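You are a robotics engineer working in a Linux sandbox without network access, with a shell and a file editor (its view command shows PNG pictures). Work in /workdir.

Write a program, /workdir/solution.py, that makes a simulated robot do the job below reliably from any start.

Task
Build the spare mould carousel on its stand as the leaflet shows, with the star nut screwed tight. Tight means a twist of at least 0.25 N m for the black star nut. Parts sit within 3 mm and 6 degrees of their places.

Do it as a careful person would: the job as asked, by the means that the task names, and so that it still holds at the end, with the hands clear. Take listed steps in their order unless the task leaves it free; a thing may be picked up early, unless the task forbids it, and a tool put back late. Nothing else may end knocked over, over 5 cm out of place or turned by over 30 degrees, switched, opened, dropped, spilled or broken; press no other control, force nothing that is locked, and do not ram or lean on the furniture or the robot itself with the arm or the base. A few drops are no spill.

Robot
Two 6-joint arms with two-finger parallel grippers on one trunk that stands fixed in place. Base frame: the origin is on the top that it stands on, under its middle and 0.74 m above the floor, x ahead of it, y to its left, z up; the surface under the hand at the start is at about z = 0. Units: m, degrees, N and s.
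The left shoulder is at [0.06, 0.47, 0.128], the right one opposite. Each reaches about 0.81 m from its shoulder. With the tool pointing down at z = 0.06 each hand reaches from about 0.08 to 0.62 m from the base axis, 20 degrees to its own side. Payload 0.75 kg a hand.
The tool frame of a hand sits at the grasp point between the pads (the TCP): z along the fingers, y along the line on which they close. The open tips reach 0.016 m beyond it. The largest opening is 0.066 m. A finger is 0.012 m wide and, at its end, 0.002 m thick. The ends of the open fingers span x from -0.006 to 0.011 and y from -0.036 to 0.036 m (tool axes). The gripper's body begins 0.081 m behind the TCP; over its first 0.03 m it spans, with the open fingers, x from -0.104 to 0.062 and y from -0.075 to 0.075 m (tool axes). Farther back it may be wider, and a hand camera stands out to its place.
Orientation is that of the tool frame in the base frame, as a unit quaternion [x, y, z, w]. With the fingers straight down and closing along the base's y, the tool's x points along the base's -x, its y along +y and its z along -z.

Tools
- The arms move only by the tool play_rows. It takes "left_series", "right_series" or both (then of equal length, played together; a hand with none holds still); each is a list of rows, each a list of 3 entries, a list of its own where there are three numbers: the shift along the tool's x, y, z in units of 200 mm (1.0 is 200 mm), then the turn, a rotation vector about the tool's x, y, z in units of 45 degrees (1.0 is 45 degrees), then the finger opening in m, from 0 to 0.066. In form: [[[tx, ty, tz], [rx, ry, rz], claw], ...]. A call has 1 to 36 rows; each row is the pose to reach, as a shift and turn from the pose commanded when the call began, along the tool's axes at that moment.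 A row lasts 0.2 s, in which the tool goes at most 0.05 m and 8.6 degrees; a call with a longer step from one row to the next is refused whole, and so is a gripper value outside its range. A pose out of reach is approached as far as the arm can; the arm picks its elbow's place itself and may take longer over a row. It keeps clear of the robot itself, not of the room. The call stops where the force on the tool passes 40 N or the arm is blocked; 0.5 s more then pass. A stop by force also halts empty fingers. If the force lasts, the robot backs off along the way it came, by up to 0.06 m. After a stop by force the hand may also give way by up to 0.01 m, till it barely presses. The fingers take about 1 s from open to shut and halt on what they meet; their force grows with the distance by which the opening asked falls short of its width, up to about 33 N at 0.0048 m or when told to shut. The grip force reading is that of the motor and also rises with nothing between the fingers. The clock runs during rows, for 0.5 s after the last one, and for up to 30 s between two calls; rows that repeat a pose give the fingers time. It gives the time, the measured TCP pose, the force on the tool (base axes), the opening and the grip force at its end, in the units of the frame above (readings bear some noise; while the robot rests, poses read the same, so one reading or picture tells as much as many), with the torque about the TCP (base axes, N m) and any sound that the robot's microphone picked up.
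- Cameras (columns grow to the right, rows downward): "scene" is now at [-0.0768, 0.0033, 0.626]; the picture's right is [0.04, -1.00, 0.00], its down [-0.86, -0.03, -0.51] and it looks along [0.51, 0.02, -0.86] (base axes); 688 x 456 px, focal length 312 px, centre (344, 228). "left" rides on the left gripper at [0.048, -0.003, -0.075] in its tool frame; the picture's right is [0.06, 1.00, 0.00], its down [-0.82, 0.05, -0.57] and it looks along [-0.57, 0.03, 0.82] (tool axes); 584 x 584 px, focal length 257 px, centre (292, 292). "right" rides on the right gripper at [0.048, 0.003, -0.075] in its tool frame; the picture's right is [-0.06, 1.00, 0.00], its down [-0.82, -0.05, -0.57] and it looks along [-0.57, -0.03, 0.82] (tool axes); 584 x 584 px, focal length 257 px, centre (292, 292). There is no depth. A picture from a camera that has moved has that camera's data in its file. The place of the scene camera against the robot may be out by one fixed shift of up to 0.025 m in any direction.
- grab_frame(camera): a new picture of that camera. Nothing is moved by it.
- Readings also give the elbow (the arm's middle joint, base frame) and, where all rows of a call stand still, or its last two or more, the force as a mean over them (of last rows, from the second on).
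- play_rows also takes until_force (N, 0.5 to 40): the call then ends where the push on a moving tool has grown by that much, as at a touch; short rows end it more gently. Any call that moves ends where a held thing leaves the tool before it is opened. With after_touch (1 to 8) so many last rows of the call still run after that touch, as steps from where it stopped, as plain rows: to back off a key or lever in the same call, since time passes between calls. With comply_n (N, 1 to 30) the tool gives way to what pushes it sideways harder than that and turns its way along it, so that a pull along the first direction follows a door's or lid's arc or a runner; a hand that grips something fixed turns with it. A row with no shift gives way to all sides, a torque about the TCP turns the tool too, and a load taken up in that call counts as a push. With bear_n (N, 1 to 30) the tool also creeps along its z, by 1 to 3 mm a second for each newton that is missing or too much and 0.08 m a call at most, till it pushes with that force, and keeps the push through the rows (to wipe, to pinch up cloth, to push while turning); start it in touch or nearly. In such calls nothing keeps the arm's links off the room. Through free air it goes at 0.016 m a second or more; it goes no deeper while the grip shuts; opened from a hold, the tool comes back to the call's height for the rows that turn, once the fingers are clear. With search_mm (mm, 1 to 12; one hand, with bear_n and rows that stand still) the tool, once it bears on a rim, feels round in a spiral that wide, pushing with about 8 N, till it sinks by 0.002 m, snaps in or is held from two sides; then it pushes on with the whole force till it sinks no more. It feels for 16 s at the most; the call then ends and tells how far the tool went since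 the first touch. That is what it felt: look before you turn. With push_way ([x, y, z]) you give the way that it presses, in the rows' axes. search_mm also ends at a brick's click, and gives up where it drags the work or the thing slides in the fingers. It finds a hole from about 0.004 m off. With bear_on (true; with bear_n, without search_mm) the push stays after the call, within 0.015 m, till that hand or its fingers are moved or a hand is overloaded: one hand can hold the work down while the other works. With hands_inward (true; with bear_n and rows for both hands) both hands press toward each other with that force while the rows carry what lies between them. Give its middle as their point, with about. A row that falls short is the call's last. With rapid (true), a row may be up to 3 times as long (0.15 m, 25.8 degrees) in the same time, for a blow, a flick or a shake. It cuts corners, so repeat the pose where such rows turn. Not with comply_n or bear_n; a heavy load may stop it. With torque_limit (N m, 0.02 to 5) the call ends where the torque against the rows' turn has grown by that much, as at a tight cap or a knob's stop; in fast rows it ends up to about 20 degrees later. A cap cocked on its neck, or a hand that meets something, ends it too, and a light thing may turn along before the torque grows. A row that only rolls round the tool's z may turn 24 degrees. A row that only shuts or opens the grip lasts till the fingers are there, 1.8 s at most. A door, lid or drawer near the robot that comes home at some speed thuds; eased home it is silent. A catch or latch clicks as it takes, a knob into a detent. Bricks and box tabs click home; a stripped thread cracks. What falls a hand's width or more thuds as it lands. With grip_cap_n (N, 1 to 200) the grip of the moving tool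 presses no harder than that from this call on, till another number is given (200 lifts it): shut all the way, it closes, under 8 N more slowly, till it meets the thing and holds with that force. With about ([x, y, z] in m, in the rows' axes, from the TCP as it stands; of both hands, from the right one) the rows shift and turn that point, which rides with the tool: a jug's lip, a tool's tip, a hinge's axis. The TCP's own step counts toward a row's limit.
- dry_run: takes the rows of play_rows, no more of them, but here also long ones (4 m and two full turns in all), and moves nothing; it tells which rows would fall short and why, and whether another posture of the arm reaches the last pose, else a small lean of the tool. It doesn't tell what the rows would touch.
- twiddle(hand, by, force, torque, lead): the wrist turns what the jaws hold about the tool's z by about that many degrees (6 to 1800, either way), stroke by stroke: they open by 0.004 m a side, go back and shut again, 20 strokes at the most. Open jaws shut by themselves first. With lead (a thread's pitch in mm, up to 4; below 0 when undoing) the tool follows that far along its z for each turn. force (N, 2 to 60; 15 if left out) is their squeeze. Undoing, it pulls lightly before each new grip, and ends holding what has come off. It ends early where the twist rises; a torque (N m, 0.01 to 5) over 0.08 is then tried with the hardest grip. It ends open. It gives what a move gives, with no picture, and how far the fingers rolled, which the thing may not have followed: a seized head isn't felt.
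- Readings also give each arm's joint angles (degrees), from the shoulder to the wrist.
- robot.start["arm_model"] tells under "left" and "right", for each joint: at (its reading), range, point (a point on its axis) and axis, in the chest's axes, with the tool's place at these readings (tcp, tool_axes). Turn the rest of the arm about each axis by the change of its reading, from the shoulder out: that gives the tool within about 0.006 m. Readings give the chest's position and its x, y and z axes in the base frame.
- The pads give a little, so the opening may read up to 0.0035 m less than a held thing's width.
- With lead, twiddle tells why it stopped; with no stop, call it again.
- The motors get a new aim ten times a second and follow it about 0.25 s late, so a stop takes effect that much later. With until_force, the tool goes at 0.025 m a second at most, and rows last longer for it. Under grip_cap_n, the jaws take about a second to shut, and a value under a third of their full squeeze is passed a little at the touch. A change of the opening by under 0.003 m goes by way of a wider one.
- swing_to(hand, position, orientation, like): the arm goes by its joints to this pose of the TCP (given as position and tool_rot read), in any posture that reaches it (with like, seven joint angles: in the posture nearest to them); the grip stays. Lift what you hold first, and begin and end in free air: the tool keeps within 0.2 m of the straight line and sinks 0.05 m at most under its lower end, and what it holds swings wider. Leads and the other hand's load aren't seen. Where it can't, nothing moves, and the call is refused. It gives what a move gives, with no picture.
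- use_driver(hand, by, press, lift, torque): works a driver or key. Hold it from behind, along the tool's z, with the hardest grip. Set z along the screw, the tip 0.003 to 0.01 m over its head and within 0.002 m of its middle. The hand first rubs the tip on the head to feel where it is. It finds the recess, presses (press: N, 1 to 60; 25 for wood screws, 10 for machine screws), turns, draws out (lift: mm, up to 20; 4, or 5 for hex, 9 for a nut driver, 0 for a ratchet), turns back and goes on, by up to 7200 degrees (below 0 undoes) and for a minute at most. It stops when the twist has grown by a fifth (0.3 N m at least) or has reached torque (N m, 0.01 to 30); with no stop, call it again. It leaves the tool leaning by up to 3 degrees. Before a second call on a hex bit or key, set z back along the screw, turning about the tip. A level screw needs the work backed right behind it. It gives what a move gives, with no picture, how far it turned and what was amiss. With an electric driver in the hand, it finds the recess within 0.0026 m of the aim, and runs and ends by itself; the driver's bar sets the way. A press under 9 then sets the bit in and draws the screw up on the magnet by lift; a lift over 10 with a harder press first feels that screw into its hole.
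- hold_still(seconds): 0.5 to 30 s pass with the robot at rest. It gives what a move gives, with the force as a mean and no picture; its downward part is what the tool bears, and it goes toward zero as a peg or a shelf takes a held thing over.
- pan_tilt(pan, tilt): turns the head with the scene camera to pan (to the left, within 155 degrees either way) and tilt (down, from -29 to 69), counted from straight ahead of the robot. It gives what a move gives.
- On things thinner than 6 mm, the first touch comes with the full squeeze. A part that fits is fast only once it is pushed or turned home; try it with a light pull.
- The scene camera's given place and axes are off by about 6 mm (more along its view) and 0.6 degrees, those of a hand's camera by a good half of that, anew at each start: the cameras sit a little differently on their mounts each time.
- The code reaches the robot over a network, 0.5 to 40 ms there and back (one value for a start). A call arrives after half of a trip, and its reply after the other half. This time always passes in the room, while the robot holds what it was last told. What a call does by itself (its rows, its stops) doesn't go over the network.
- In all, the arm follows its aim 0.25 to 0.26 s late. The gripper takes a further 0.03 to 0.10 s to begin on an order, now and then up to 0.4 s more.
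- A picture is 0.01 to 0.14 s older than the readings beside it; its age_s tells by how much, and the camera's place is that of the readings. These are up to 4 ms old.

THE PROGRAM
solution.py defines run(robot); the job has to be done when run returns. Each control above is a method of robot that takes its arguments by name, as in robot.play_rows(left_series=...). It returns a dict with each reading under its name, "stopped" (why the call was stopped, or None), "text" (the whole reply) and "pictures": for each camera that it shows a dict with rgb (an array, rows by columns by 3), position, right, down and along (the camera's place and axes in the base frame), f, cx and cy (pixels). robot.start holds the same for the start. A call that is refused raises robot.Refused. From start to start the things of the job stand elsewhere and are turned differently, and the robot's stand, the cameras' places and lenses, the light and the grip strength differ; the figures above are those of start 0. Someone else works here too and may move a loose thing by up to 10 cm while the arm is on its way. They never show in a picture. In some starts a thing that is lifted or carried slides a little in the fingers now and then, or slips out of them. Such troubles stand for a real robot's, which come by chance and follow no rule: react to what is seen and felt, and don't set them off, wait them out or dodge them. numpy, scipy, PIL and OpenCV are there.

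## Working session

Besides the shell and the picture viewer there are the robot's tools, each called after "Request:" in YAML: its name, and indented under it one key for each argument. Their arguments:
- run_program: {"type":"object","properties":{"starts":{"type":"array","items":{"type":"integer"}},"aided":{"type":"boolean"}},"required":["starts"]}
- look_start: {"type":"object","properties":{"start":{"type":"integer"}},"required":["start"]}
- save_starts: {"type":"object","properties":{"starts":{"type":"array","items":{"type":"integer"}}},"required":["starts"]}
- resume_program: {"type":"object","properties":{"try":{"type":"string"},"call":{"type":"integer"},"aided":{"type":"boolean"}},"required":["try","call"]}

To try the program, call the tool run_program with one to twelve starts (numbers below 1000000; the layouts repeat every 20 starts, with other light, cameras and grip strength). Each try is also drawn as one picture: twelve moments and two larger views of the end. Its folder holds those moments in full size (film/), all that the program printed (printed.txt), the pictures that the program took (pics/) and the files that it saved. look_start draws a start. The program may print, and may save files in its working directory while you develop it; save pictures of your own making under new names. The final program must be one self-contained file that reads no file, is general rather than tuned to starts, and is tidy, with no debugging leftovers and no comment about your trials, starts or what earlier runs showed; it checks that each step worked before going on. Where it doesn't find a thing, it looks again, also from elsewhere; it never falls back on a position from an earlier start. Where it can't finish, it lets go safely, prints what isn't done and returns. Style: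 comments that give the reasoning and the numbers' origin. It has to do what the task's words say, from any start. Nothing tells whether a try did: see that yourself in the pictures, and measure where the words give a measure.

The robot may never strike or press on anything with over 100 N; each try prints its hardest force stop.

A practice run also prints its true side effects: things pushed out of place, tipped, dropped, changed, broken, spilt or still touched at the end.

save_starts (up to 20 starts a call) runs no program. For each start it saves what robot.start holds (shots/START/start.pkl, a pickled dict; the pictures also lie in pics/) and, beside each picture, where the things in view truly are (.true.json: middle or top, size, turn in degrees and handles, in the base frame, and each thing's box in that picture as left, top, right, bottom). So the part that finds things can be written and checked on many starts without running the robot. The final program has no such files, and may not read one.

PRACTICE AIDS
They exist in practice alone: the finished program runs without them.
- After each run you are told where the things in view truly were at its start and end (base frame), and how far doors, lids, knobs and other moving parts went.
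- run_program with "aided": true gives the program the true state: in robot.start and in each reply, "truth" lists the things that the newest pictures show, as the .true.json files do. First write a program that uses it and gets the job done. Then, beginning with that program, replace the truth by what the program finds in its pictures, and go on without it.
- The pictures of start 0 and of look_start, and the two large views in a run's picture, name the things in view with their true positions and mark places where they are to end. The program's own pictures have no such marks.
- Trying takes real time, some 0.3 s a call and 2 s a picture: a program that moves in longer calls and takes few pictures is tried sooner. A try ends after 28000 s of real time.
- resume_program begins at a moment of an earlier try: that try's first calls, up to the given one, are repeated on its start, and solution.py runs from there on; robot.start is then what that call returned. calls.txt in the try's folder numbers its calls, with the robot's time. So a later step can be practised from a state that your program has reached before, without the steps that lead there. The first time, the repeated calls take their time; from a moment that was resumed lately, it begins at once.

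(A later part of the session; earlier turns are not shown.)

View /workdir/view/a.png

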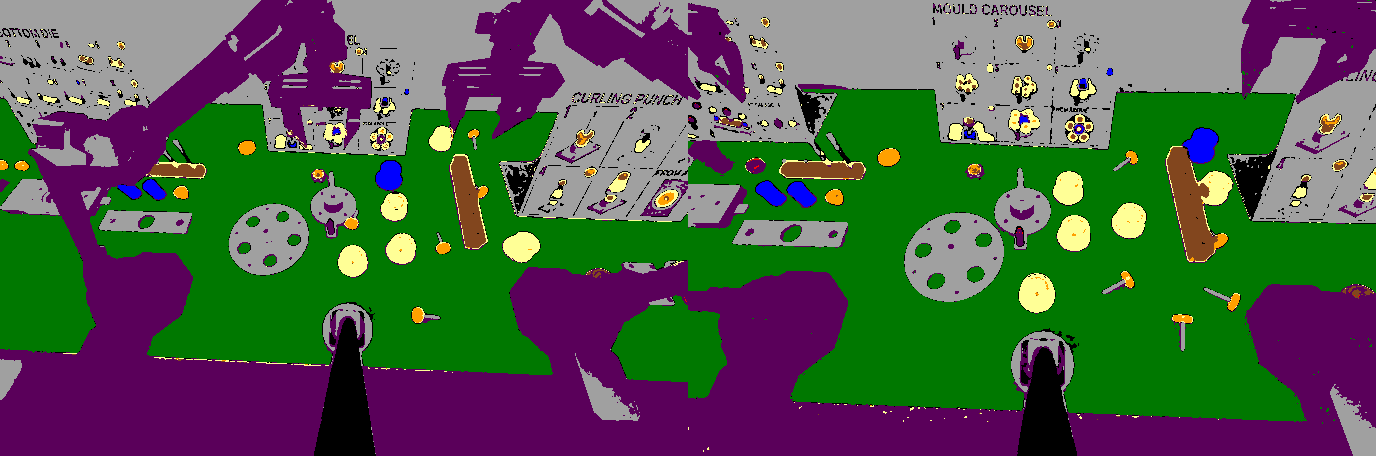

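View /workdir/view/b.png

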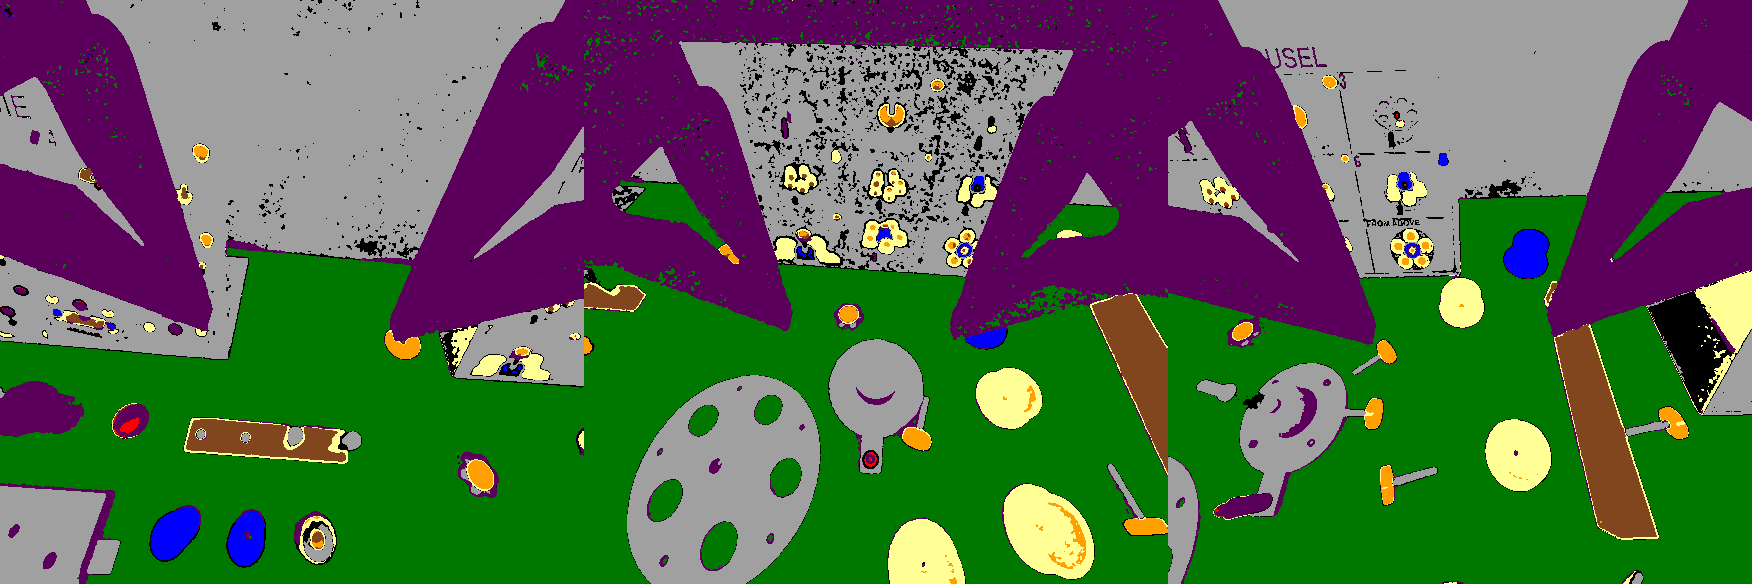

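```bash
cd /workdir; ls -la . src dev runs view; cat src/a_head.py; cat src/b_shapes.py
```

```text
.:
total 48
drwxr-xr-x  9 agent agent 4096 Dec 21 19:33 .
drwxr-xr-x 22 root  root  4096 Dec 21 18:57 ..
drwxr-xr-x  2 agent agent 4096 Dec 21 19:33 dev
-rw-r--r--  1 agent agent  395 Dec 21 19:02 mont.py
-rw-r--r--  1 agent agent  875 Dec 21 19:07 mt.py
drwxr-xr-x  2 agent agent 4096 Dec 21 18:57 pics
drwxr-xr-x  7 agent agent 4096 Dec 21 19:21 runs
drwxr-xr-x 22 agent agent 4096 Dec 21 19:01 shots
-rw-r--r--  1 agent agent 1393 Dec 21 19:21 solution.py
drwxr-xr-x  2 agent agent 4096 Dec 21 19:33 src
drwxr-xr-x  3 agent agent 4096 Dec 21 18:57 start0
drwxr-xr-x  2 agent agent 4096 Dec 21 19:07 view

dev:
total 202784
drwxr-xr-x 2 agent agent      4096 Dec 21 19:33 .
drwxr-xr-x 9 agent agent      4096 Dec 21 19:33 ..
-rw-r--r-- 1 agent agent     15458 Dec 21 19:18 d5.pkl
-rw-r--r-- 1 agent agent  54574839 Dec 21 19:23 fi.pkl
-rw-r--r-- 1 agent agent      4801 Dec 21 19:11 fit0.py
-rw-r--r-- 1 agent agent      4386 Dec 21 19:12 geo.py
-rw-r--r-- 1 agent agent      1360 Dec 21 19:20 kin.py
-rw-r--r-- 1 agent agent      1525 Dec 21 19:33 lib.py
-rw-r--r-- 1 agent agent       875 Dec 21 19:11 mt.py
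-rw-r--r-- 1 agent agent 152981333 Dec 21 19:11 p4.pkl
-rw-r--r-- 1 agent agent       871 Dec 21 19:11 t1.py
-rw-r--r-- 1 agent agent       235 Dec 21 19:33 t10.py
-rw-r--r-- 1 agent agent       968 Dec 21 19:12 t2.py
-rw-r--r-- 1 agent agent      1109 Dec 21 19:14 t3.py
-rw-r--r-- 1 agent agent       830 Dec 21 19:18 t4.py
-rw-r--r-- 1 agent agent      1344 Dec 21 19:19 t5.py
-rw-r--r-- 1 agent agent       739 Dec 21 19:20 t6.py
-rw-r--r-- 1 agent agent      1366 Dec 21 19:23 t7.py
-rw-r--r-- 1 agent agent      1773 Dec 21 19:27 t8.py
-rw-r--r-- 1 agent agent      3422 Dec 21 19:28 t9.py

runs:
total 28
drwxr-xr-x 7 agent agent 4096 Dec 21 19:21 .
drwxr-xr-x 9 agent agent 4096 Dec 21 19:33 ..
drwxr-xr-x 3 agent agent 4096 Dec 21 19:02 002_start1
drwxr-xr-x 4 agent agent 4096 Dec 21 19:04 003_start0
drwxr-xr-x 4 agent agent 4096 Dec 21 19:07 004_start0
drwxr-xr-x 4 agent agent 4096 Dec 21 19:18 005_start0
drwxr-xr-x 4 agent agent 4096 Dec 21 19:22 006_start0

src:
total 40
drwxr-xr-x 2 agent agent  4096 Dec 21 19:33 .
drwxr-xr-x 9 agent agent  4096 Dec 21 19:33 ..
-rw-r--r-- 1 agent agent  3992 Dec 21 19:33 a_head.py
-rw-r--r-- 1 agent agent  9509 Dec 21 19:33 b_shapes.py
-rw-r--r-- 1 agent agent 12355 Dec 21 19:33 c_view.py

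view:
total 10388
drwxr-xr-x 2 agent agent    4096 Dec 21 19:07 .
drwxr-xr-x 9 agent agent    4096 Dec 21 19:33 ..
-rw-r--r-- 1 agent agent   71111 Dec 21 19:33 a.png
-rw-r--r-- 1 agent agent 3177971 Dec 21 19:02 all0.png
-rw-r--r-- 1 agent agent 3185307 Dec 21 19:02 all1.png
-rw-r--r-- 1 agent agent  101446 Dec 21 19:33 b.png
-rw-r--r-- 1 agent agent 4086136 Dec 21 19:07 c.png
"""Build the mould carousel on its stand, in the order of the leaflet.

    thrust ring on the post -> index plate on the post, one small hole on the red pin -> five cup moulds in the
    plate -> five ejectors in the cups, stem down -> clamp bell on the post -> star nut, screwed tight

The arms are soft and their readings are off by millimetres and degrees, so the work is led by the hand cameras:
  * Every part is a body of revolution of known size. Its outline is fitted to the edges in a picture.
  * The same sightings calibrate the arms' joints and the cameras' mounts.
  * Grasps and ways are searched for reach and clearance among the parts and whatever else stands on the bench.
  * Each part is measured again in the fingers before it is set, and looked at after it is let go.

Units are m, degrees and N, unless a name or a comment says mm. Poses are 4 x 4 matrices in the robot's base frame.
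"""
import cv2
import numpy as np
from scipy.optimize import least_squares
from scipy.spatial import cKDTree
from scipy.spatial.transform import Rotation

MM = 1e-3
UP = np.array([0.0, 0.0, 1.0])


class Trouble(Exception):
    """A step did not work out; the caller may try it another way."""


# ---------------------------------------------------------------------------------------------------------------------
# Poses
# ---------------------------------------------------------------------------------------------------------------------

def pose(rot=None, at=None):
    """A pose, or a stack of poses, from rotation matrices and places."""
    rot = np.eye(3) if rot is None else np.asarray(rot, float)
    at = np.zeros(3) if at is None else np.asarray(at, float)
    out = np.zeros(np.broadcast_shapes(rot.shape[:-2], at.shape[:-1]) + (4, 4))
    out[..., :3, :3], out[..., :3, 3], out[..., 3, 3] = rot, at, 1
    return out


def shift(x=0.0, y=0.0, z=0.0):
    return pose(at=np.stack(np.broadcast_arrays(x, y, z), -1))


def turn(axis, degrees):
    """The turn about 'x', 'y' or 'z' as a pose, or a stack of them."""
    a = np.radians(degrees)
    k = 'xyz'.index(axis)
    i, j = (k + 1) % 3, (k + 2) % 3
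    out = np.zeros(np.shape(a) + (4, 4))
    out[..., k, k] = out[..., 3, 3] = 1
    out[..., i, i] = out[..., j, j] = np.cos(a)
    out[..., j, i], out[..., i, j] = np.sin(a), -np.sin(a)
    return out


def inverse(T):
    back = np.swapaxes(T[..., :3, :3], -1, -2)
    return pose(back, -(back @ T[..., :3, 3:])[..., 0])


def carry(T, points):
    """The points (n x 3) as a pose, or each of a stack of poses, places them."""
    return points @ np.swapaxes(T[..., :3, :3], -1, -2) + T[..., None, :3, 3]


def nudge(step):
    """The pose of a small step: a rotation vector (radians), then a shift."""
    return pose(Rotation.from_rotvec(step[..., :3]).as_matrix(), step[..., 3:])


def step_of(T):
    return np.concatenate([Rotation.from_matrix(T[..., :3, :3]).as_rotvec(), T[..., :3, 3]], -1)


def length(v):
    return np.linalg.norm(v, axis=-1)


def angle(a, b):
    return np.degrees(np.arctan2(length(np.cross(a, b)), np.sum(a * b, -1)))


def heading(v):
    return np.degrees(np.arctan2(v[..., 1], v[..., 0]))


def wrap(degrees, period=360):
    return (degrees + period / 2) % period - period / 2


def circle(radius, count, z=0.0, first=0.0):
    a = np.radians(first + 360 * np.arange(count) / count)
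    return np.stack([radius * np.cos(a), radius * np.sin(a), np.full(count, z)], 1)


def lattice(*axes):
    return np.stack(np.meshgrid(*axes, indexing='ij'), -1).reshape(-1, len(axes))


def span(reach, step):
    """Even steps from -reach to reach, with 0 among them."""
    n = int(round(reach / step))
    return np.arange(-n, n + 1) * step


def aligned(T, axis):
    """The pose turned the shortest way till its z lies along the axis."""
    across = np.cross(T[:3, 2], axis)
    rot = Rotation.from_rotvec(across / max(length(across), 1e-12) * np.radians(angle(T[:3, 2], axis)))
    return pose(rot.as_matrix() @ T[:3, :3], T[:3, 3])


# ---------------------------------------------------------------------------------------------------------------------
# The shapes of the things. Their sizes (mm) were measured by fitting these models to close pictures from many sides.
# ---------------------------------------------------------------------------------------------------------------------

class Shape:
    """A thing made of tubes along its z, with z = 0 at the end that faces down in the finished carousel.

    tubes: (colour, inner radius, outer radius, bottom, top[, x, y])   its matter
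    rims:  (radius, z[, x, y])                                         circles that show as edges
    walls: (radius, bottom, top[, x, y])                               cylinders whose sides show as edges
    holes: (radius, x, y)                                              holes through all the tubes
    rests: the poses in which it may lie on the bench, the usual ones first
    period: the turn after which it looks the same, 0 for a round thing
    shade: how far edges of brightness count beside edges of colour; highlights make false ones on polished metal
    """

    def __init__(self, name, tubes, rims, walls=(), holes=(), rests=None, period=0, shade=1.0):
        def table(rows, width):
            return np.array([tuple(r) + (0,) * (width - len(r)) for r in rows], float).reshape(-1, width) * MM

        self.name, self.period, self.shade = name, period, shade
        self.rests = [pose()] if rests is None else rests
        self.tubes = table([t[1:] for t in tubes], 6)
        self.rims, self.walls, self.holes = table(rims, 4), table(walls, 5), table(holes, 3)
        self.height = self.tubes[:, 3].max()
        self.radius = (self.tubes[:, 1] + length(self.tubes[:, 4:])).max()
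        self.middle = np.array([0, 0, self.height / 2])
        skin, colours = [], []
        for (colour, *_), (inner, outer, low, high, x, y) in zip(tubes, self.tubes):
            rings = [(inner + (outer - inner) * k, z) for k in (0.3, 0.7) for z in (low, high)]
            rings += [(outer, z) for z in np.linspace(low, high, int((high - low) / 0.01) + 3)[1:-1]]
            points = np.vstack([circle(r, 6 + int(r / 0.003), z) + [x, y, 0] for r, z in rings])
            points = points[(self.distance(points) > -0.3 * MM) & ~self.in_hole(points, -2 * MM)]
            skin.append(points)
            colours += [colour] * len(points)
        self.skin, self.colours = np.vstack(skin), np.array(colours)
        self.hull = np.vstack([circle(r, 8 + int(r / 0.002), z) + [x, y, 0] for _, r, low, high, x, y in self.tubes
                               for z in np.linspace(low, high, int((high - low) / 0.012) + 2)])

    def in_hole(self, points, margin=0.0):
        return (length(points[:, None, :2] - self.holes[:, 1:]) < self.holes[:, 0] - margin).any(1)

    def distance(self, points):
        """From each point to the thing, below 0 inside it."""
        out = np.inf
        for inner, outer, low, high, x, y in self.tubes:
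            r = np.hypot(points[..., 0] - x, points[..., 1] - y)
            across = np.maximum(r - outer, inner - r) if inner else r - outer
            along = np.maximum(low - points[..., 2], points[..., 2] - high)
            out = np.minimum(out, np.hypot(np.maximum(across, 0), np.maximum(along, 0))
                             + np.minimum(np.maximum(across, along), 0))
        return out

    def hides(self, points, eye, margin=0.4 * MM):
        """Which points lie behind the thing, seen from the eye. The margin keeps its own edges in sight."""
        ray = eye - points
        rise = np.where(abs(ray[:, 2]) < 1e-9, 1e-9, ray[:, 2])
        hidden = np.zeros(len(points), bool)
        for inner, outer, low, high, x, y in self.tubes:
            a, b = np.sort(np.clip([(low + margin - points[:, 2]) / rise, (high - margin - points[:, 2]) / rise], 0, 1), 0)
            foot, run = points[:, :2] - [x, y], ray[:, :2]
            nearest = np.clip(-(foot * run).sum(1) / ((run * run).sum(1) + 1e-12), a, b)
            ra, rb, rn = (length(foot + t[:, None] * run) for t in (a, b, nearest))
            hit = (b > a) & (rn < outer - margin) & (np.maximum(ra, rb) > inner + (margin if inner else 0))
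            if len(self.holes):
                hit &= ~(self.in_hole(points + a[:, None] * ray, -margin) & self.in_hole(points + b[:, None] * ray, -margin))
            hidden |= hit
        return hidden

    def outline(self, eye, pitch):
        """Points on its edges, about a pitch apart, and the edges' directions there; hidden ones are among them."""
        points, ways = [], []
        for r, z, x, y in self.rims:
            ring = circle(1, int(np.clip(2 * np.pi * r / pitch, 10, 150)))
            points.append(ring * r + [x, y, z])
            ways.append(np.cross(UP, ring))
        for r, low, high, x, y in self.walls:
            n = int(np.clip((high - low) / pitch, 2, 40))
            aside = np.arccos(min(1, r / max(np.hypot(eye[0] - x, eye[1] - y), 1e-9)))
            for a in np.arctan2(eye[1] - y, eye[0] - x) + np.array([aside, -aside]):
                points.append(lattice([x + r * np.cos(a)], [y + r * np.sin(a)], low + (high - low) * (np.arange(n) + 0.5) / n))
                ways.append(np.tile(UP, (n, 1)))
        return np.vstack(points), np.vstack(ways)


class Bar:
    """A box that stands on the bench. It answers to the same questions as a Shape."""
    period, shade = 180, 0.5

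    def __init__(self, name, colour, size):
        self.name, self.rests = name, [pose()]
        self.half = np.array(size) * MM / 2
        self.height, self.radius, self.middle = 2 * self.half[2], length(self.half[:2]), self.half * UP
        self.skin = lattice(np.linspace(-0.95, 0.95, 24), [-0.6, 0.6], [1]) * self.half + self.middle
        self.colours = np.array([colour] * len(self.skin))
        self.hull = lattice(np.linspace(-1, 1, 24), [-1, 1], [-1, 1]) * self.half + self.middle

    def distance(self, points):
        out = abs(points - self.middle) - self.half
        return length(np.maximum(out, 0)) + np.minimum(out.max(-1), 0)

    def hides(self, points, eye, margin=0.4 * MM):
        ray = eye - points
        ray = np.where(abs(ray) < 1e-9, 1e-9, ray)
        a, b = np.sort([(self.middle + s * (self.half - margin) - points) / ray for s in (-1, 1)], 0)
        return np.maximum(a.max(1), 0) < np.minimum(b.min(1), 1)

    def outline(self, eye, pitch):
        points, ways = [], []
        for k in range(3):
            n = int(np.clip(2 * self.half[k] / pitch, 3, 50))
            axes = [(2 * np.arange(n) + 1) / n - 1 if i == k else [-1, 1] for i in range(3)]
            points.append(lattice(*axes) * self.half + self.middle)
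            ways.append(np.tile(np.eye(3)[k], (4 * n, 1)))
        return np.vstack(points), np.vstack(ways)


def lying(tilt, height, lift):
    """Resting poses all round: the axis leans by tilt, and its point at this height is lift (mm) over the bench."""
    return list(shift(z=lift * MM) @ turn('z', np.arange(0, 360, 15)) @ turn('y', tilt) @ shift(z=-height * MM))


def overturned(height):
    return [shift(z=height * MM) @ turn('y', 180)]


CUP_SEATS = circle(66.2, 5)[:, :2]           # the plate's large holes
PIN_SEATS = circle(85.4, 5, first=36)[:, :2]  # its small holes; the stand's pin is as far from the post, on its -x
PIN = tuple(PIN_SEATS[2])

STAND = Shape('stand',
              tubes=[('grey', 0, 61.5, 0, 10), ('grey', 0, 26.5, 10, 50), ('grey', 0, 7.5, 50, 118), ('', 0, 5, 118, 144),
                     ('red', 0, 6.6, 10, 57, *PIN), ('red', 0, 3.8, 57, 73, *PIN), ('', 0, 13, 0, 10, *PIN),
                     ('', 0, 13, 0, 10, -68, 0)],
              rims=[(62, 0), (62, 9), (26.6, 11), (26.6, 50), (7.8, 50), (6.6, 57, *PIN), (6.6, 11, *PIN)],
              walls=[(26.6, 11, 50), (7.8, 50, 117), (6.6, 12, 57, *PIN), (3.7, 57, 69, *PIN)], period=360)
RING = Shape('thrust ring', tubes=[('brass', 8.3, 25, 0, 10)], rims=[(25, 10), (8.3, 10), (25, 0), (8.3, 0)], shade=0.5)
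PLATE = Shape('index plate', tubes=[('grey', 8, 100, 0, 6.8), ('grey', 8, 19, 6.8, 37)],
              rims=[(100, 6.8), (18.1, 37), (8, 37), (19.1, 6.8)] + [(19.3, 6.8, *c) for c in CUP_SEATS]
              + [(5.5, 6.8, *c) for c in PIN_SEATS],
              walls=[(19.1, 6.8, 36)], holes=[(19.3, *c) for c in CUP_SEATS] + [(5.5, *c) for c in PIN_SEATS], period=72)
CUP = Shape('cup mould', tubes=[('cream', 4, 18, 0, 7), ('cream', 4, 33, 7, 12.5), ('cream', 4, 27.5, 12.5, 17.1),
                                ('cream', 22.9, 27.5, 17.1, 47)],
            rims=[(27.1, 47), (22.9, 47), (33, 12.5), (33, 7), (17.7, 17.1), (6.8, 17.1), (18, 0)],
            walls=[(27.8, 12.5, 47)], rests=[pose()] + overturned(47) + lying(99, 23.5, 31))
EJECTOR = Shape('ejector', tubes=[('grey', 0, 3.5, 0, 51), ('brass', 0, 16.5, 51, 60)],
                rims=[(16.5, 60), (16.5, 51), (2.2, 0.5)], walls=[(16.5, 51, 60), (3.5, 4, 51)],
                rests=lying(75, 55.5, 17.3) + overturned(60), shade=0.25)
BELL = Shape('clamp bell', tubes=[('blue', 21, 36.5, 0, 5.2), ('blue', 21, 26.7, 5.2, 38), ('blue', 8.3, 26.7, 38, 50)],
             rims=[(26.7, 50), (8.3, 50), (36.5, 5.2), (36.5, 0), (26.8, 5.2), (21, 0)], walls=[(26.8, 5.2, 50)],
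             rests=[pose()] + overturned(50) + lying(102, 25, 31.5))
NUT = Shape('star nut', tubes=[('brass', 5.5, 13, 0, 20), ('black', 13, 20, 0, 20)],
            rims=[(13, 20), (5.5, 20)], period=60)
RACK = Bar('rack', 'wood', (290, 32, 45))
```

```bash
cd /workdir; cat src/c_view.py; cat dev/lib.py; cat dev/mt.py; cat dev/kin.py
```

```text
# ---------------------------------------------------------------------------------------------------------------------
# Pictures
# ---------------------------------------------------------------------------------------------------------------------

# One finger in the tool frame (mm), y counted from its pad: (z, least x, most x, inner y, outer y), tip first.
FINGER = np.array([(16.5, -2, 9, 0, 2), (0, -8, 12, 1.5, 9.5), (-20, -16, 17, 3.5, 19), (-38, -24, 30, 5, 27),
                   (-50, -30, 32, 5, 28), (-81, -24, 24, 6, 28)]) * MM


class View:
    """A picture, its camera's pose, and the maps of colours and edges that are made from it."""

    def __init__(self, picture, camera, bench=None):
        self.camera, self.arm, self.joints, self.load, self.opening = camera, None, None, 0.0, None
        self.f = picture['f']
        self.centre = np.array([picture['cx'], picture['cy']]) - 0.5  # pixel indices count from a pixel's middle
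        axes = np.stack([picture['right'], picture['down'], picture['along']], 1)
        self.given = self.T = pose(Rotation.from_matrix(axes).as_matrix(), picture['position'])
        self.rgb = picture['rgb']
        self.size = np.array(self.rgb.shape[1::-1])
        self.fingers = np.zeros(self.rgb.shape[:2], bool)
        rgb = cv2.GaussianBlur(self.rgb.astype(np.float32), (0, 0), 0.7)

        # The green bench mat is the reference that takes out each camera's brightness and colour cast.
        logs = np.log(rgb + 4)
        mat = (logs[..., 1] - np.maximum(logs[..., 0], logs[..., 2]) > 0.08) & (rgb[..., 1] > 30)
        self.bench = np.median(logs[mat], 0) if mat.mean() > 0.12 or bench is None else bench
        logs -= self.bench
        light, red, blue = logs[..., 1], logs[..., 0] - logs[..., 1], logs[..., 2] - logs[..., 1]
        # In these terms the mat is at (0, 0), and all that is grey or white at about (0.18, 0.16).
        self.colour = {
            'bench': (np.hypot(red, blue) < 0.11) & (light < 0.5),
            'grey': (np.hypot(red - 0.17, blue - 0.165) < 0.085) & (light > -0.75),
            'cream': (red > 0.15) & (red < 0.34) & (blue < 0.055) & (blue > np.minimum(0.2 * light - 0.27, -0.1)),
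            'brass': (red > 0.1) & (red < 0.26 - 0.4 * blue) & (blue < np.clip(0.15 * light - 0.19, -0.22, -0.08)),
            'wood': (red > 0.33) & (red > 0.24 - 0.4 * blue) & (red < 0.8) & (blue < 0.02),
            'red': (red > 0.62) & (blue > -0.15),
            'blue': (blue > 0.3) & (red < 0.12),
            'black': (light < -0.35) & (np.hypot(red, blue) > 0.09) & (abs(blue - 0.1) < 0.2),
        }
        # Brightness, green against purple, yellow against blue: grey things and highlights show only in the first.
        r, g, b = np.moveaxis(rgb / np.exp(self.bench + [0.18, 0, 0.16]).astype(np.float32), 2, 0) * 85
        self.planes = np.dstack([(r + g + b) / 1.7, 2.2 * g - 1.1 * (r + b), 1.1 * (r - b)])
        self.grains = {}

    def hold(self, arm):
        """Note that the camera rides on this arm, and blank what its fingers cover."""
        self.arm, self.joints, self.load, self.opening = arm, arm.read.copy(), arm.load, arm.opening
        self.place()
        mask = np.zeros(self.rgb.shape[:2], np.uint8)
        for side in (1, -1):
            corners = [[(x, side * (self.opening / 2 + y), z) for x in (x0, x1) for y in (y0, y1)]
                       for z, x0, x1, y0, y1 in FINGER]
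            for lower, upper in zip(corners, corners[1:]):
                points = carry(inverse(arm.mount), np.array(lower + upper))
                points[:, 2] = np.maximum(points[:, 2], 4 * MM)
                cv2.fillConvexPoly(mask, cv2.convexHull(self.pixels(points).round().astype(np.int32)), 1)
        self.fingers = cv2.dilate(mask, np.ones((5, 5), np.uint8)) > 0

    def place(self):
        """Take the camera's pose from its arm's present calibration."""
        if self.arm:
            self.tool = self.arm.forward(self.arm.true(self.joints, self.load))
            self.T = self.tool @ self.arm.mount

    def pixels(self, points):
        """Of points in the camera's frame."""
        return points[..., :2] / np.maximum(points[..., 2:], 1e-3) * self.f + self.centre

    def project(self, points):
        return self.pixels(carry(inverse(self.T), points))

    def inside(self, uv, border=3):
        return ((uv > border) & (uv < self.size - 1 - border)).all(-1)

    def at(self, image, uv):
        u, v = np.moveaxis(np.clip(uv + 0.5, 0, self.size - 1).astype(int), -1, 0)
        return image[v, u]

    def shows(self, points, others=()):
        """Which points are in the picture and hidden neither by the fingers nor by the other things."""
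        uv = self.project(points)
        covered = self.at(self.fingers, uv)
        if self.arm:  # the camera sits between the fingers, so they cannot hide what they hold
            covered &= abs(carry(inverse(self.tool), points)[:, 1]) > self.opening / 2 - 3 * MM
        good = self.inside(uv) & ~covered
        for shape, T in others:
            back = inverse(T)
            good &= ~shape.hides(carry(back, points), carry(back, self.T[None, :3, 3])[0], -0.7 * MM)
        return good

    def outline(self, shape, T, others=(), pitch=3):
        """The visible edge points of a thing (in its own frame), their pixels and the edges' normals there."""
        eye = (inverse(T) @ self.T)[:3, 3]
        points, ways = shape.outline(eye, pitch * length(eye - shape.middle) / self.f)
        keep = ~shape.hides(points, eye) & self.shows(carry(T, points), others)
        points, ways = points[keep], ways[keep]
        uv = self.project(carry(T, points))
        along = self.project(carry(T, points + 1e-4 * ways)) - uv
        return points, uv, along[:, ::-1] * [1, -1] / (length(along)[:, None] + 1e-12)

    def skin(self, shape, T, others=()):
        """The visible points of a thing's surface, and the colours that they should have."""
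        points = carry(T, shape.skin)
        keep = ~shape.hides(shape.skin, (inverse(T) @ self.T)[:3, 3]) & self.shows(points, others)
        keep &= shape.colours != ''
        return points[keep], shape.colours[keep]

    def colour_match(self, uv, colours):
        """The share of pixels with the right colour; each of a thing's colours counts alike, however small its patch."""
        shares = [self.at(self.colour[c], uv[..., colours == c, :]).mean(-1) for c in np.unique(colours)]
        return np.mean(shares, 0) if shares else np.zeros(uv.shape[:-2])

    def grain(self, shade):
        """How clearly an edge runs at each pixel, as the cosine and sine of twice its normal's angle."""
        if shade not in self.grains:
            planes = self.planes * np.float32([shade, 1, 1])
            gx, gy = cv2.Sobel(planes, cv2.CV_32F, 1, 0) / 8, cv2.Sobel(planes, cv2.CV_32F, 0, 1) / 8
            xx, xy, yy = (cv2.GaussianBlur(m.sum(2), (0, 0), 1.0) for m in (gx * gx, gx * gy, gy * gy))
            self.grains[shade] = np.dstack([xx - yy, 2 * xy]) / (xx + yy + 10)[..., None]  # 10: above the noise
        return self.grains[shade]

    def edge_match(self, uv, normals, shade):
        double = np.stack([normals[:, 0] ** 2 - normals[:, 1] ** 2, 2 * normals[:, 0] * normals[:, 1]], 1)
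        return (self.at(self.grain(shade), uv) * double).sum(-1).mean(-1)

    def profiles(self, uv, normals, reach):
        """The picture along each normal in half pixels, averaged over three pixels along the edge."""
        steps = span(reach + 1, 0.5)
        total = 0
        for aside in (-1, 0, 1):
            at = ((uv + aside * normals[:, ::-1] * [1, -1])[:, None] + steps[:, None] * normals[:, None]).astype(np.float32)
            total = total + cv2.remap(self.planes, at[..., 0], at[..., 1], cv2.INTER_CUBIC, borderMode=cv2.BORDER_REPLICATE)
        return total / 3, steps


def peaks(slope, steps, reach):
    """For each row of slopes the place and the height of its best peak; strong and near ones are preferred."""
    left, mid, right = slope[:, :-2], slope[:, 1:-1], slope[:, 2:]
    merit = np.where((mid >= left) & (mid > right), np.sqrt(np.maximum(mid, 0)) * np.exp(-(steps[1:-1] / reach) ** 2), 0)
    i, j = np.arange(len(slope)), merit.argmax(1)
    a, b, c = left[i, j], mid[i, j], right[i, j]
    between = np.clip(0.25 * (a - c) / np.minimum(a - 2 * b + c, -1e-6), -0.25, 0.25)
    return steps[1:-1][j] + between, np.where(merit.max(1) > 0, b, 0)


class Sighting:
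    """A thing's pose as one picture gives it.

    seen: the pose in the camera's frame, which stays true when the calibration changes
    information: the inverse covariance of a small step in the thing's own frame
    edges, colours: the shares of its visible outline and surface that the picture bears out
    shown: the share of its outline that is in sight
    """

    def __init__(self, view, shape, T, information, edges, colours, shown):
        self.view, self.shape, self.seen = view, shape, inverse(view.T) @ T
        self.information, self.edges, self.colours, self.shown = information, edges, colours, shown
        self.merit = edges + 0.5 * colours

    @property
    def T(self):
        return self.view.T @ self.seen

    @property
    def middle(self):
        return carry(self.T, self.shape.middle[None])[0]


def best_shift(view, shape, T, shifts, others=()):
    """Of the shifted poses the one that agrees best with the picture's edges and colours, after its score."""
    points, _, normals = view.outline(shape, T, others, pitch=4)
    if len(points) < 10:
        return -1.0, T
    skin, colours = view.skin(shape, T, others)
    score = view.edge_match(view.project(carry(T, points)[None] + shifts[:, None]), normals, shape.shade)
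    score = score + 0.6 * view.colour_match(view.project(skin[None] + shifts[:, None]), colours)
    return score.max(), pose(at=shifts[score.argmax()]) @ T


def fit(view, shape, T, others=(), slack=(10, 10, 10, 0.02, 0.02, 0.02), about=None, reaches=(5, 3.5, 2.5, 2, 2)):
    """Move a pose till the thing's outline lies on the picture's edges; None if too little of it shows.

    slack is how far the pose may be out beforehand, in degrees and m along the axes of the pose 'about'.
    """
    about = pose(at=carry(T, shape.middle[None])[0]) if about is None else about
    prior = np.diag(1 / np.r_[np.radians(slack[:3]), slack[3:]] ** 2)
    local, moved = inverse(about) @ T, np.zeros(6)
    probes = nudge(np.eye(6) * 1e-5)
    for reach in reaches:
        points, uv, normals = view.outline(shape, T, others)
        if len(points) < 12:
            return None
        profile, steps = view.profiles(uv, normals, reach)
        off, strength = peaks(length((profile[:, 2:] - profile[:, :-2]) * [shape.shade, 1, 1]), steps[1:-1], reach)
        found, trust = uv + off[:, None] * normals, np.clip((strength - 2) / 10, 0, 1)

        def misses(poses):
            return ((view.project(carry(poses, points)) - found) * normals).sum(-1)

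        for _ in range(3):
            miss = misses(T)
            slope = ((misses(about @ nudge(moved + np.eye(6) * 1e-5) @ local) - miss) / 1e-5).T
            # Neighbouring points err alike, so each counts as if it were good to 1.5 px only.
            weight = trust / (1 + (miss / (0.25 * reach)) ** 2) / 1.5 ** 2
            moved -= np.linalg.solve(slope.T @ (slope * weight[:, None]) + prior, slope.T @ (weight * miss) + prior @ moved)
            T = about @ nudge(moved) @ local
    miss = misses(T)
    slope = ((misses(T @ probes) - miss) / 1e-5).T
    skin, colours = view.skin(shape, T, others)
    eye = (inverse(T) @ view.T)[:3, 3]
    whole = shape.outline(eye, 3 * length(eye - shape.middle) / view.f)[0]
    return Sighting(view, shape, T, slope.T @ (slope * weight[:, None]), np.mean((abs(miss) < 1) & (strength > 3.5)),
                    float(view.colour_match(view.project(skin), colours)), len(points) / np.sum(~shape.hides(whole, eye)))


def best_fit(view, shape, starts, shifts, others=(), tries=3, **limits):
    """The best sighting from among these poses, each with any of the shifts."""
    rough = sorted((best_shift(view, shape, T, shifts, others) for T in starts), key=lambda r: -r[0])
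    fits = [fit(view, shape, T, others, **limits) for score, T in rough[:tries] if score > 0.15]
    return max(filter(None, fits), key=lambda s: s.merit, default=None)
import glob,pickle,json
exec(''.join(open(f).read() for f in sorted(glob.glob('/workdir/src/[a-x]_*.py'))))
from mt import mont
np.set_printoptions(precision=4,suppress=True,linewidth=200)
def draw(view,shape,T,size=300,pad=12,others=(),text=None):
    _,uv,_=view.outline(shape,T,others,pitch=3); H,W=view.rgb.shape[:2]
    if len(uv)==0: uv=view.project(T[None,:3,3])
    c=(uv.min(0)+uv.max(0))/2; r=int(max(np.ptp(uv,axis=0))/2+pad); lo=(c-r).astype(int); k=size/(2*r)
    M=np.array([[k,0,-lo[0]*k+(k-1)/2],[0,k,-lo[1]*k+(k-1)/2]]); im=cv2.warpAffine(view.rgb[:,:,::-1],M,(size,size),flags=cv2.INTER_CUBIC)
    for u in uv: cv2.circle(im,tuple((((u-lo+.5)*k-.5)*16).astype(int).tolist()),10,(255,0,255),-1,cv2.LINE_AA,4)
    if H==584: im=np.ascontiguousarray(im[::-1,::-1])
    if text: cv2.putText(im,text,(3,14),0,.45,(0,255,255))
    return im
def overlay(view,items):
    im=view.rgb[:,:,::-1].copy()
    for shape,T in items:
        for u in view.outline(shape,T,pitch=3)[1]: cv2.circle(im,tuple((u*16).astype(int).tolist()),9,(255,0,255),-1,cv2.LINE_AA,4)
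    return im
def classes(view):
    C={'bench':(0,120,0),'grey':(160,160,160),'cream':(150,255,255),'brass':(0,160,255),'wood':(30,70,130),'red':(0,0,255),'blue':(255,0,0),'black':(90,0,90)}
    im=np.zeros_like(view.rgb)
    for k,c in C.items(): im[view.colour[k]]=c
    return im
def start(i): return pickle.load(open(f'/workdir/shots/{i}/start.pkl','rb'))
def truth(i): return json.load(open(f'/workdir/shots/{i}/pics/000_scene.true.json'))['things']
import cv2,numpy as np,sys,glob
def mont(files,out,cols=3,flip=True,crop=None,scale=1,label=True):
    ims=[]
    for f in files:
        im=cv2.imread(f) if isinstance(f,str) else f
        if flip and im.shape[0]==584: im=im[::-1,::-1]
        if crop: im=im[crop[1]:crop[3],crop[0]:crop[2]]
        im=np.ascontiguousarray(im)
        if scale!=1: im=cv2.resize(im,None,fx=scale,fy=scale,interpolation=cv2.INTER_CUBIC if scale>1 else cv2.INTER_AREA)
        if label and isinstance(f,str): cv2.putText(im,f.split('/')[-1][:-4],(5,18),0,0.55,(0,255,255),1)
        ims.append(im)
    H=max(i.shape[0] for i in ims);W=max(i.shape[1] for i in ims)
    ims=[cv2.copyMakeBorder(i,0,H-i.shape[0],0,W-i.shape[1],0) for i in ims]
    while len(ims)%cols: ims.append(np.zeros_like(ims[0]))
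    cv2.imwrite(out,np.vstack([np.hstack(ims[r:r+cols]) for r in range(0,len(ims),cols)]))
from fit0 import *
IDX=[0,1,3,4,5,6]
class Chain:
    def __init__(s,start,h):
        m=start['arm_model'][h]; C=np.array(start['chest position'])
        s.at=np.array(m['at'])[IDX]; s.pt=np.array(m['point'])[IDX]+C; s.ax=np.array(m['axis'])[IDX]; s.ax/=np.linalg.norm(s.ax,axis=1,keepdims=True)
        s.T0=pose(Rot.from_matrix(np.array(m['tool_axes']).T).as_matrix(),m['tcp']+C)
    def fk(s,q,full=False):
        T=np.eye(4);A=[];P=[]
        for a,p,d in zip(s.ax,s.pt,np.radians(q-s.at)):
            A.append(T[:3,:3]@a);P.append(ap(T,p)); R=rv(a*d); T=T@pose(R,p-R@p)
        return (T@s.T0,np.array(A),np.array(P)) if full else T@s.T0
def tool(r,h): return pose(Rot.from_quat(r[h+'_tool_rot']).as_matrix(),r[h+'_position'])
def jo(r,h): return np.array(r[h+'_joint angles'])[IDX]
def ik(ch,T,q):
    q=np.array(q,float)
    for i in range(20):
        F,A,P=ch.fk(q,True); J=np.r_[np.cross(A,F[:3,3]-P).T,A.T]
        e=np.r_[T[:3,3]-F[:3,3],Rot.from_matrix(T[:3,:3]@F[:3,:3].T).as_rotvec()]
        q+=np.degrees(np.linalg.solve(J.T@J+1e-6*np.eye(6),J.T@e))
        if abs(e).max()<1e-7: break
    return q,J
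def grav(ch,q):
    T,A,P=ch.fk(q,True); ms=[(0.8,(P[1]+P[2])/2,1),(0.75,(P[2]+P[4])/2,2),(0.9,ap(T,np.array([-0.015,0,-0.11])),5)]
    return np.array([sum(m*A[j]@np.cross(c-P[j],[0,0,-9.81]) for m,c,k in ms if k>=j) for j in range(6)])
```

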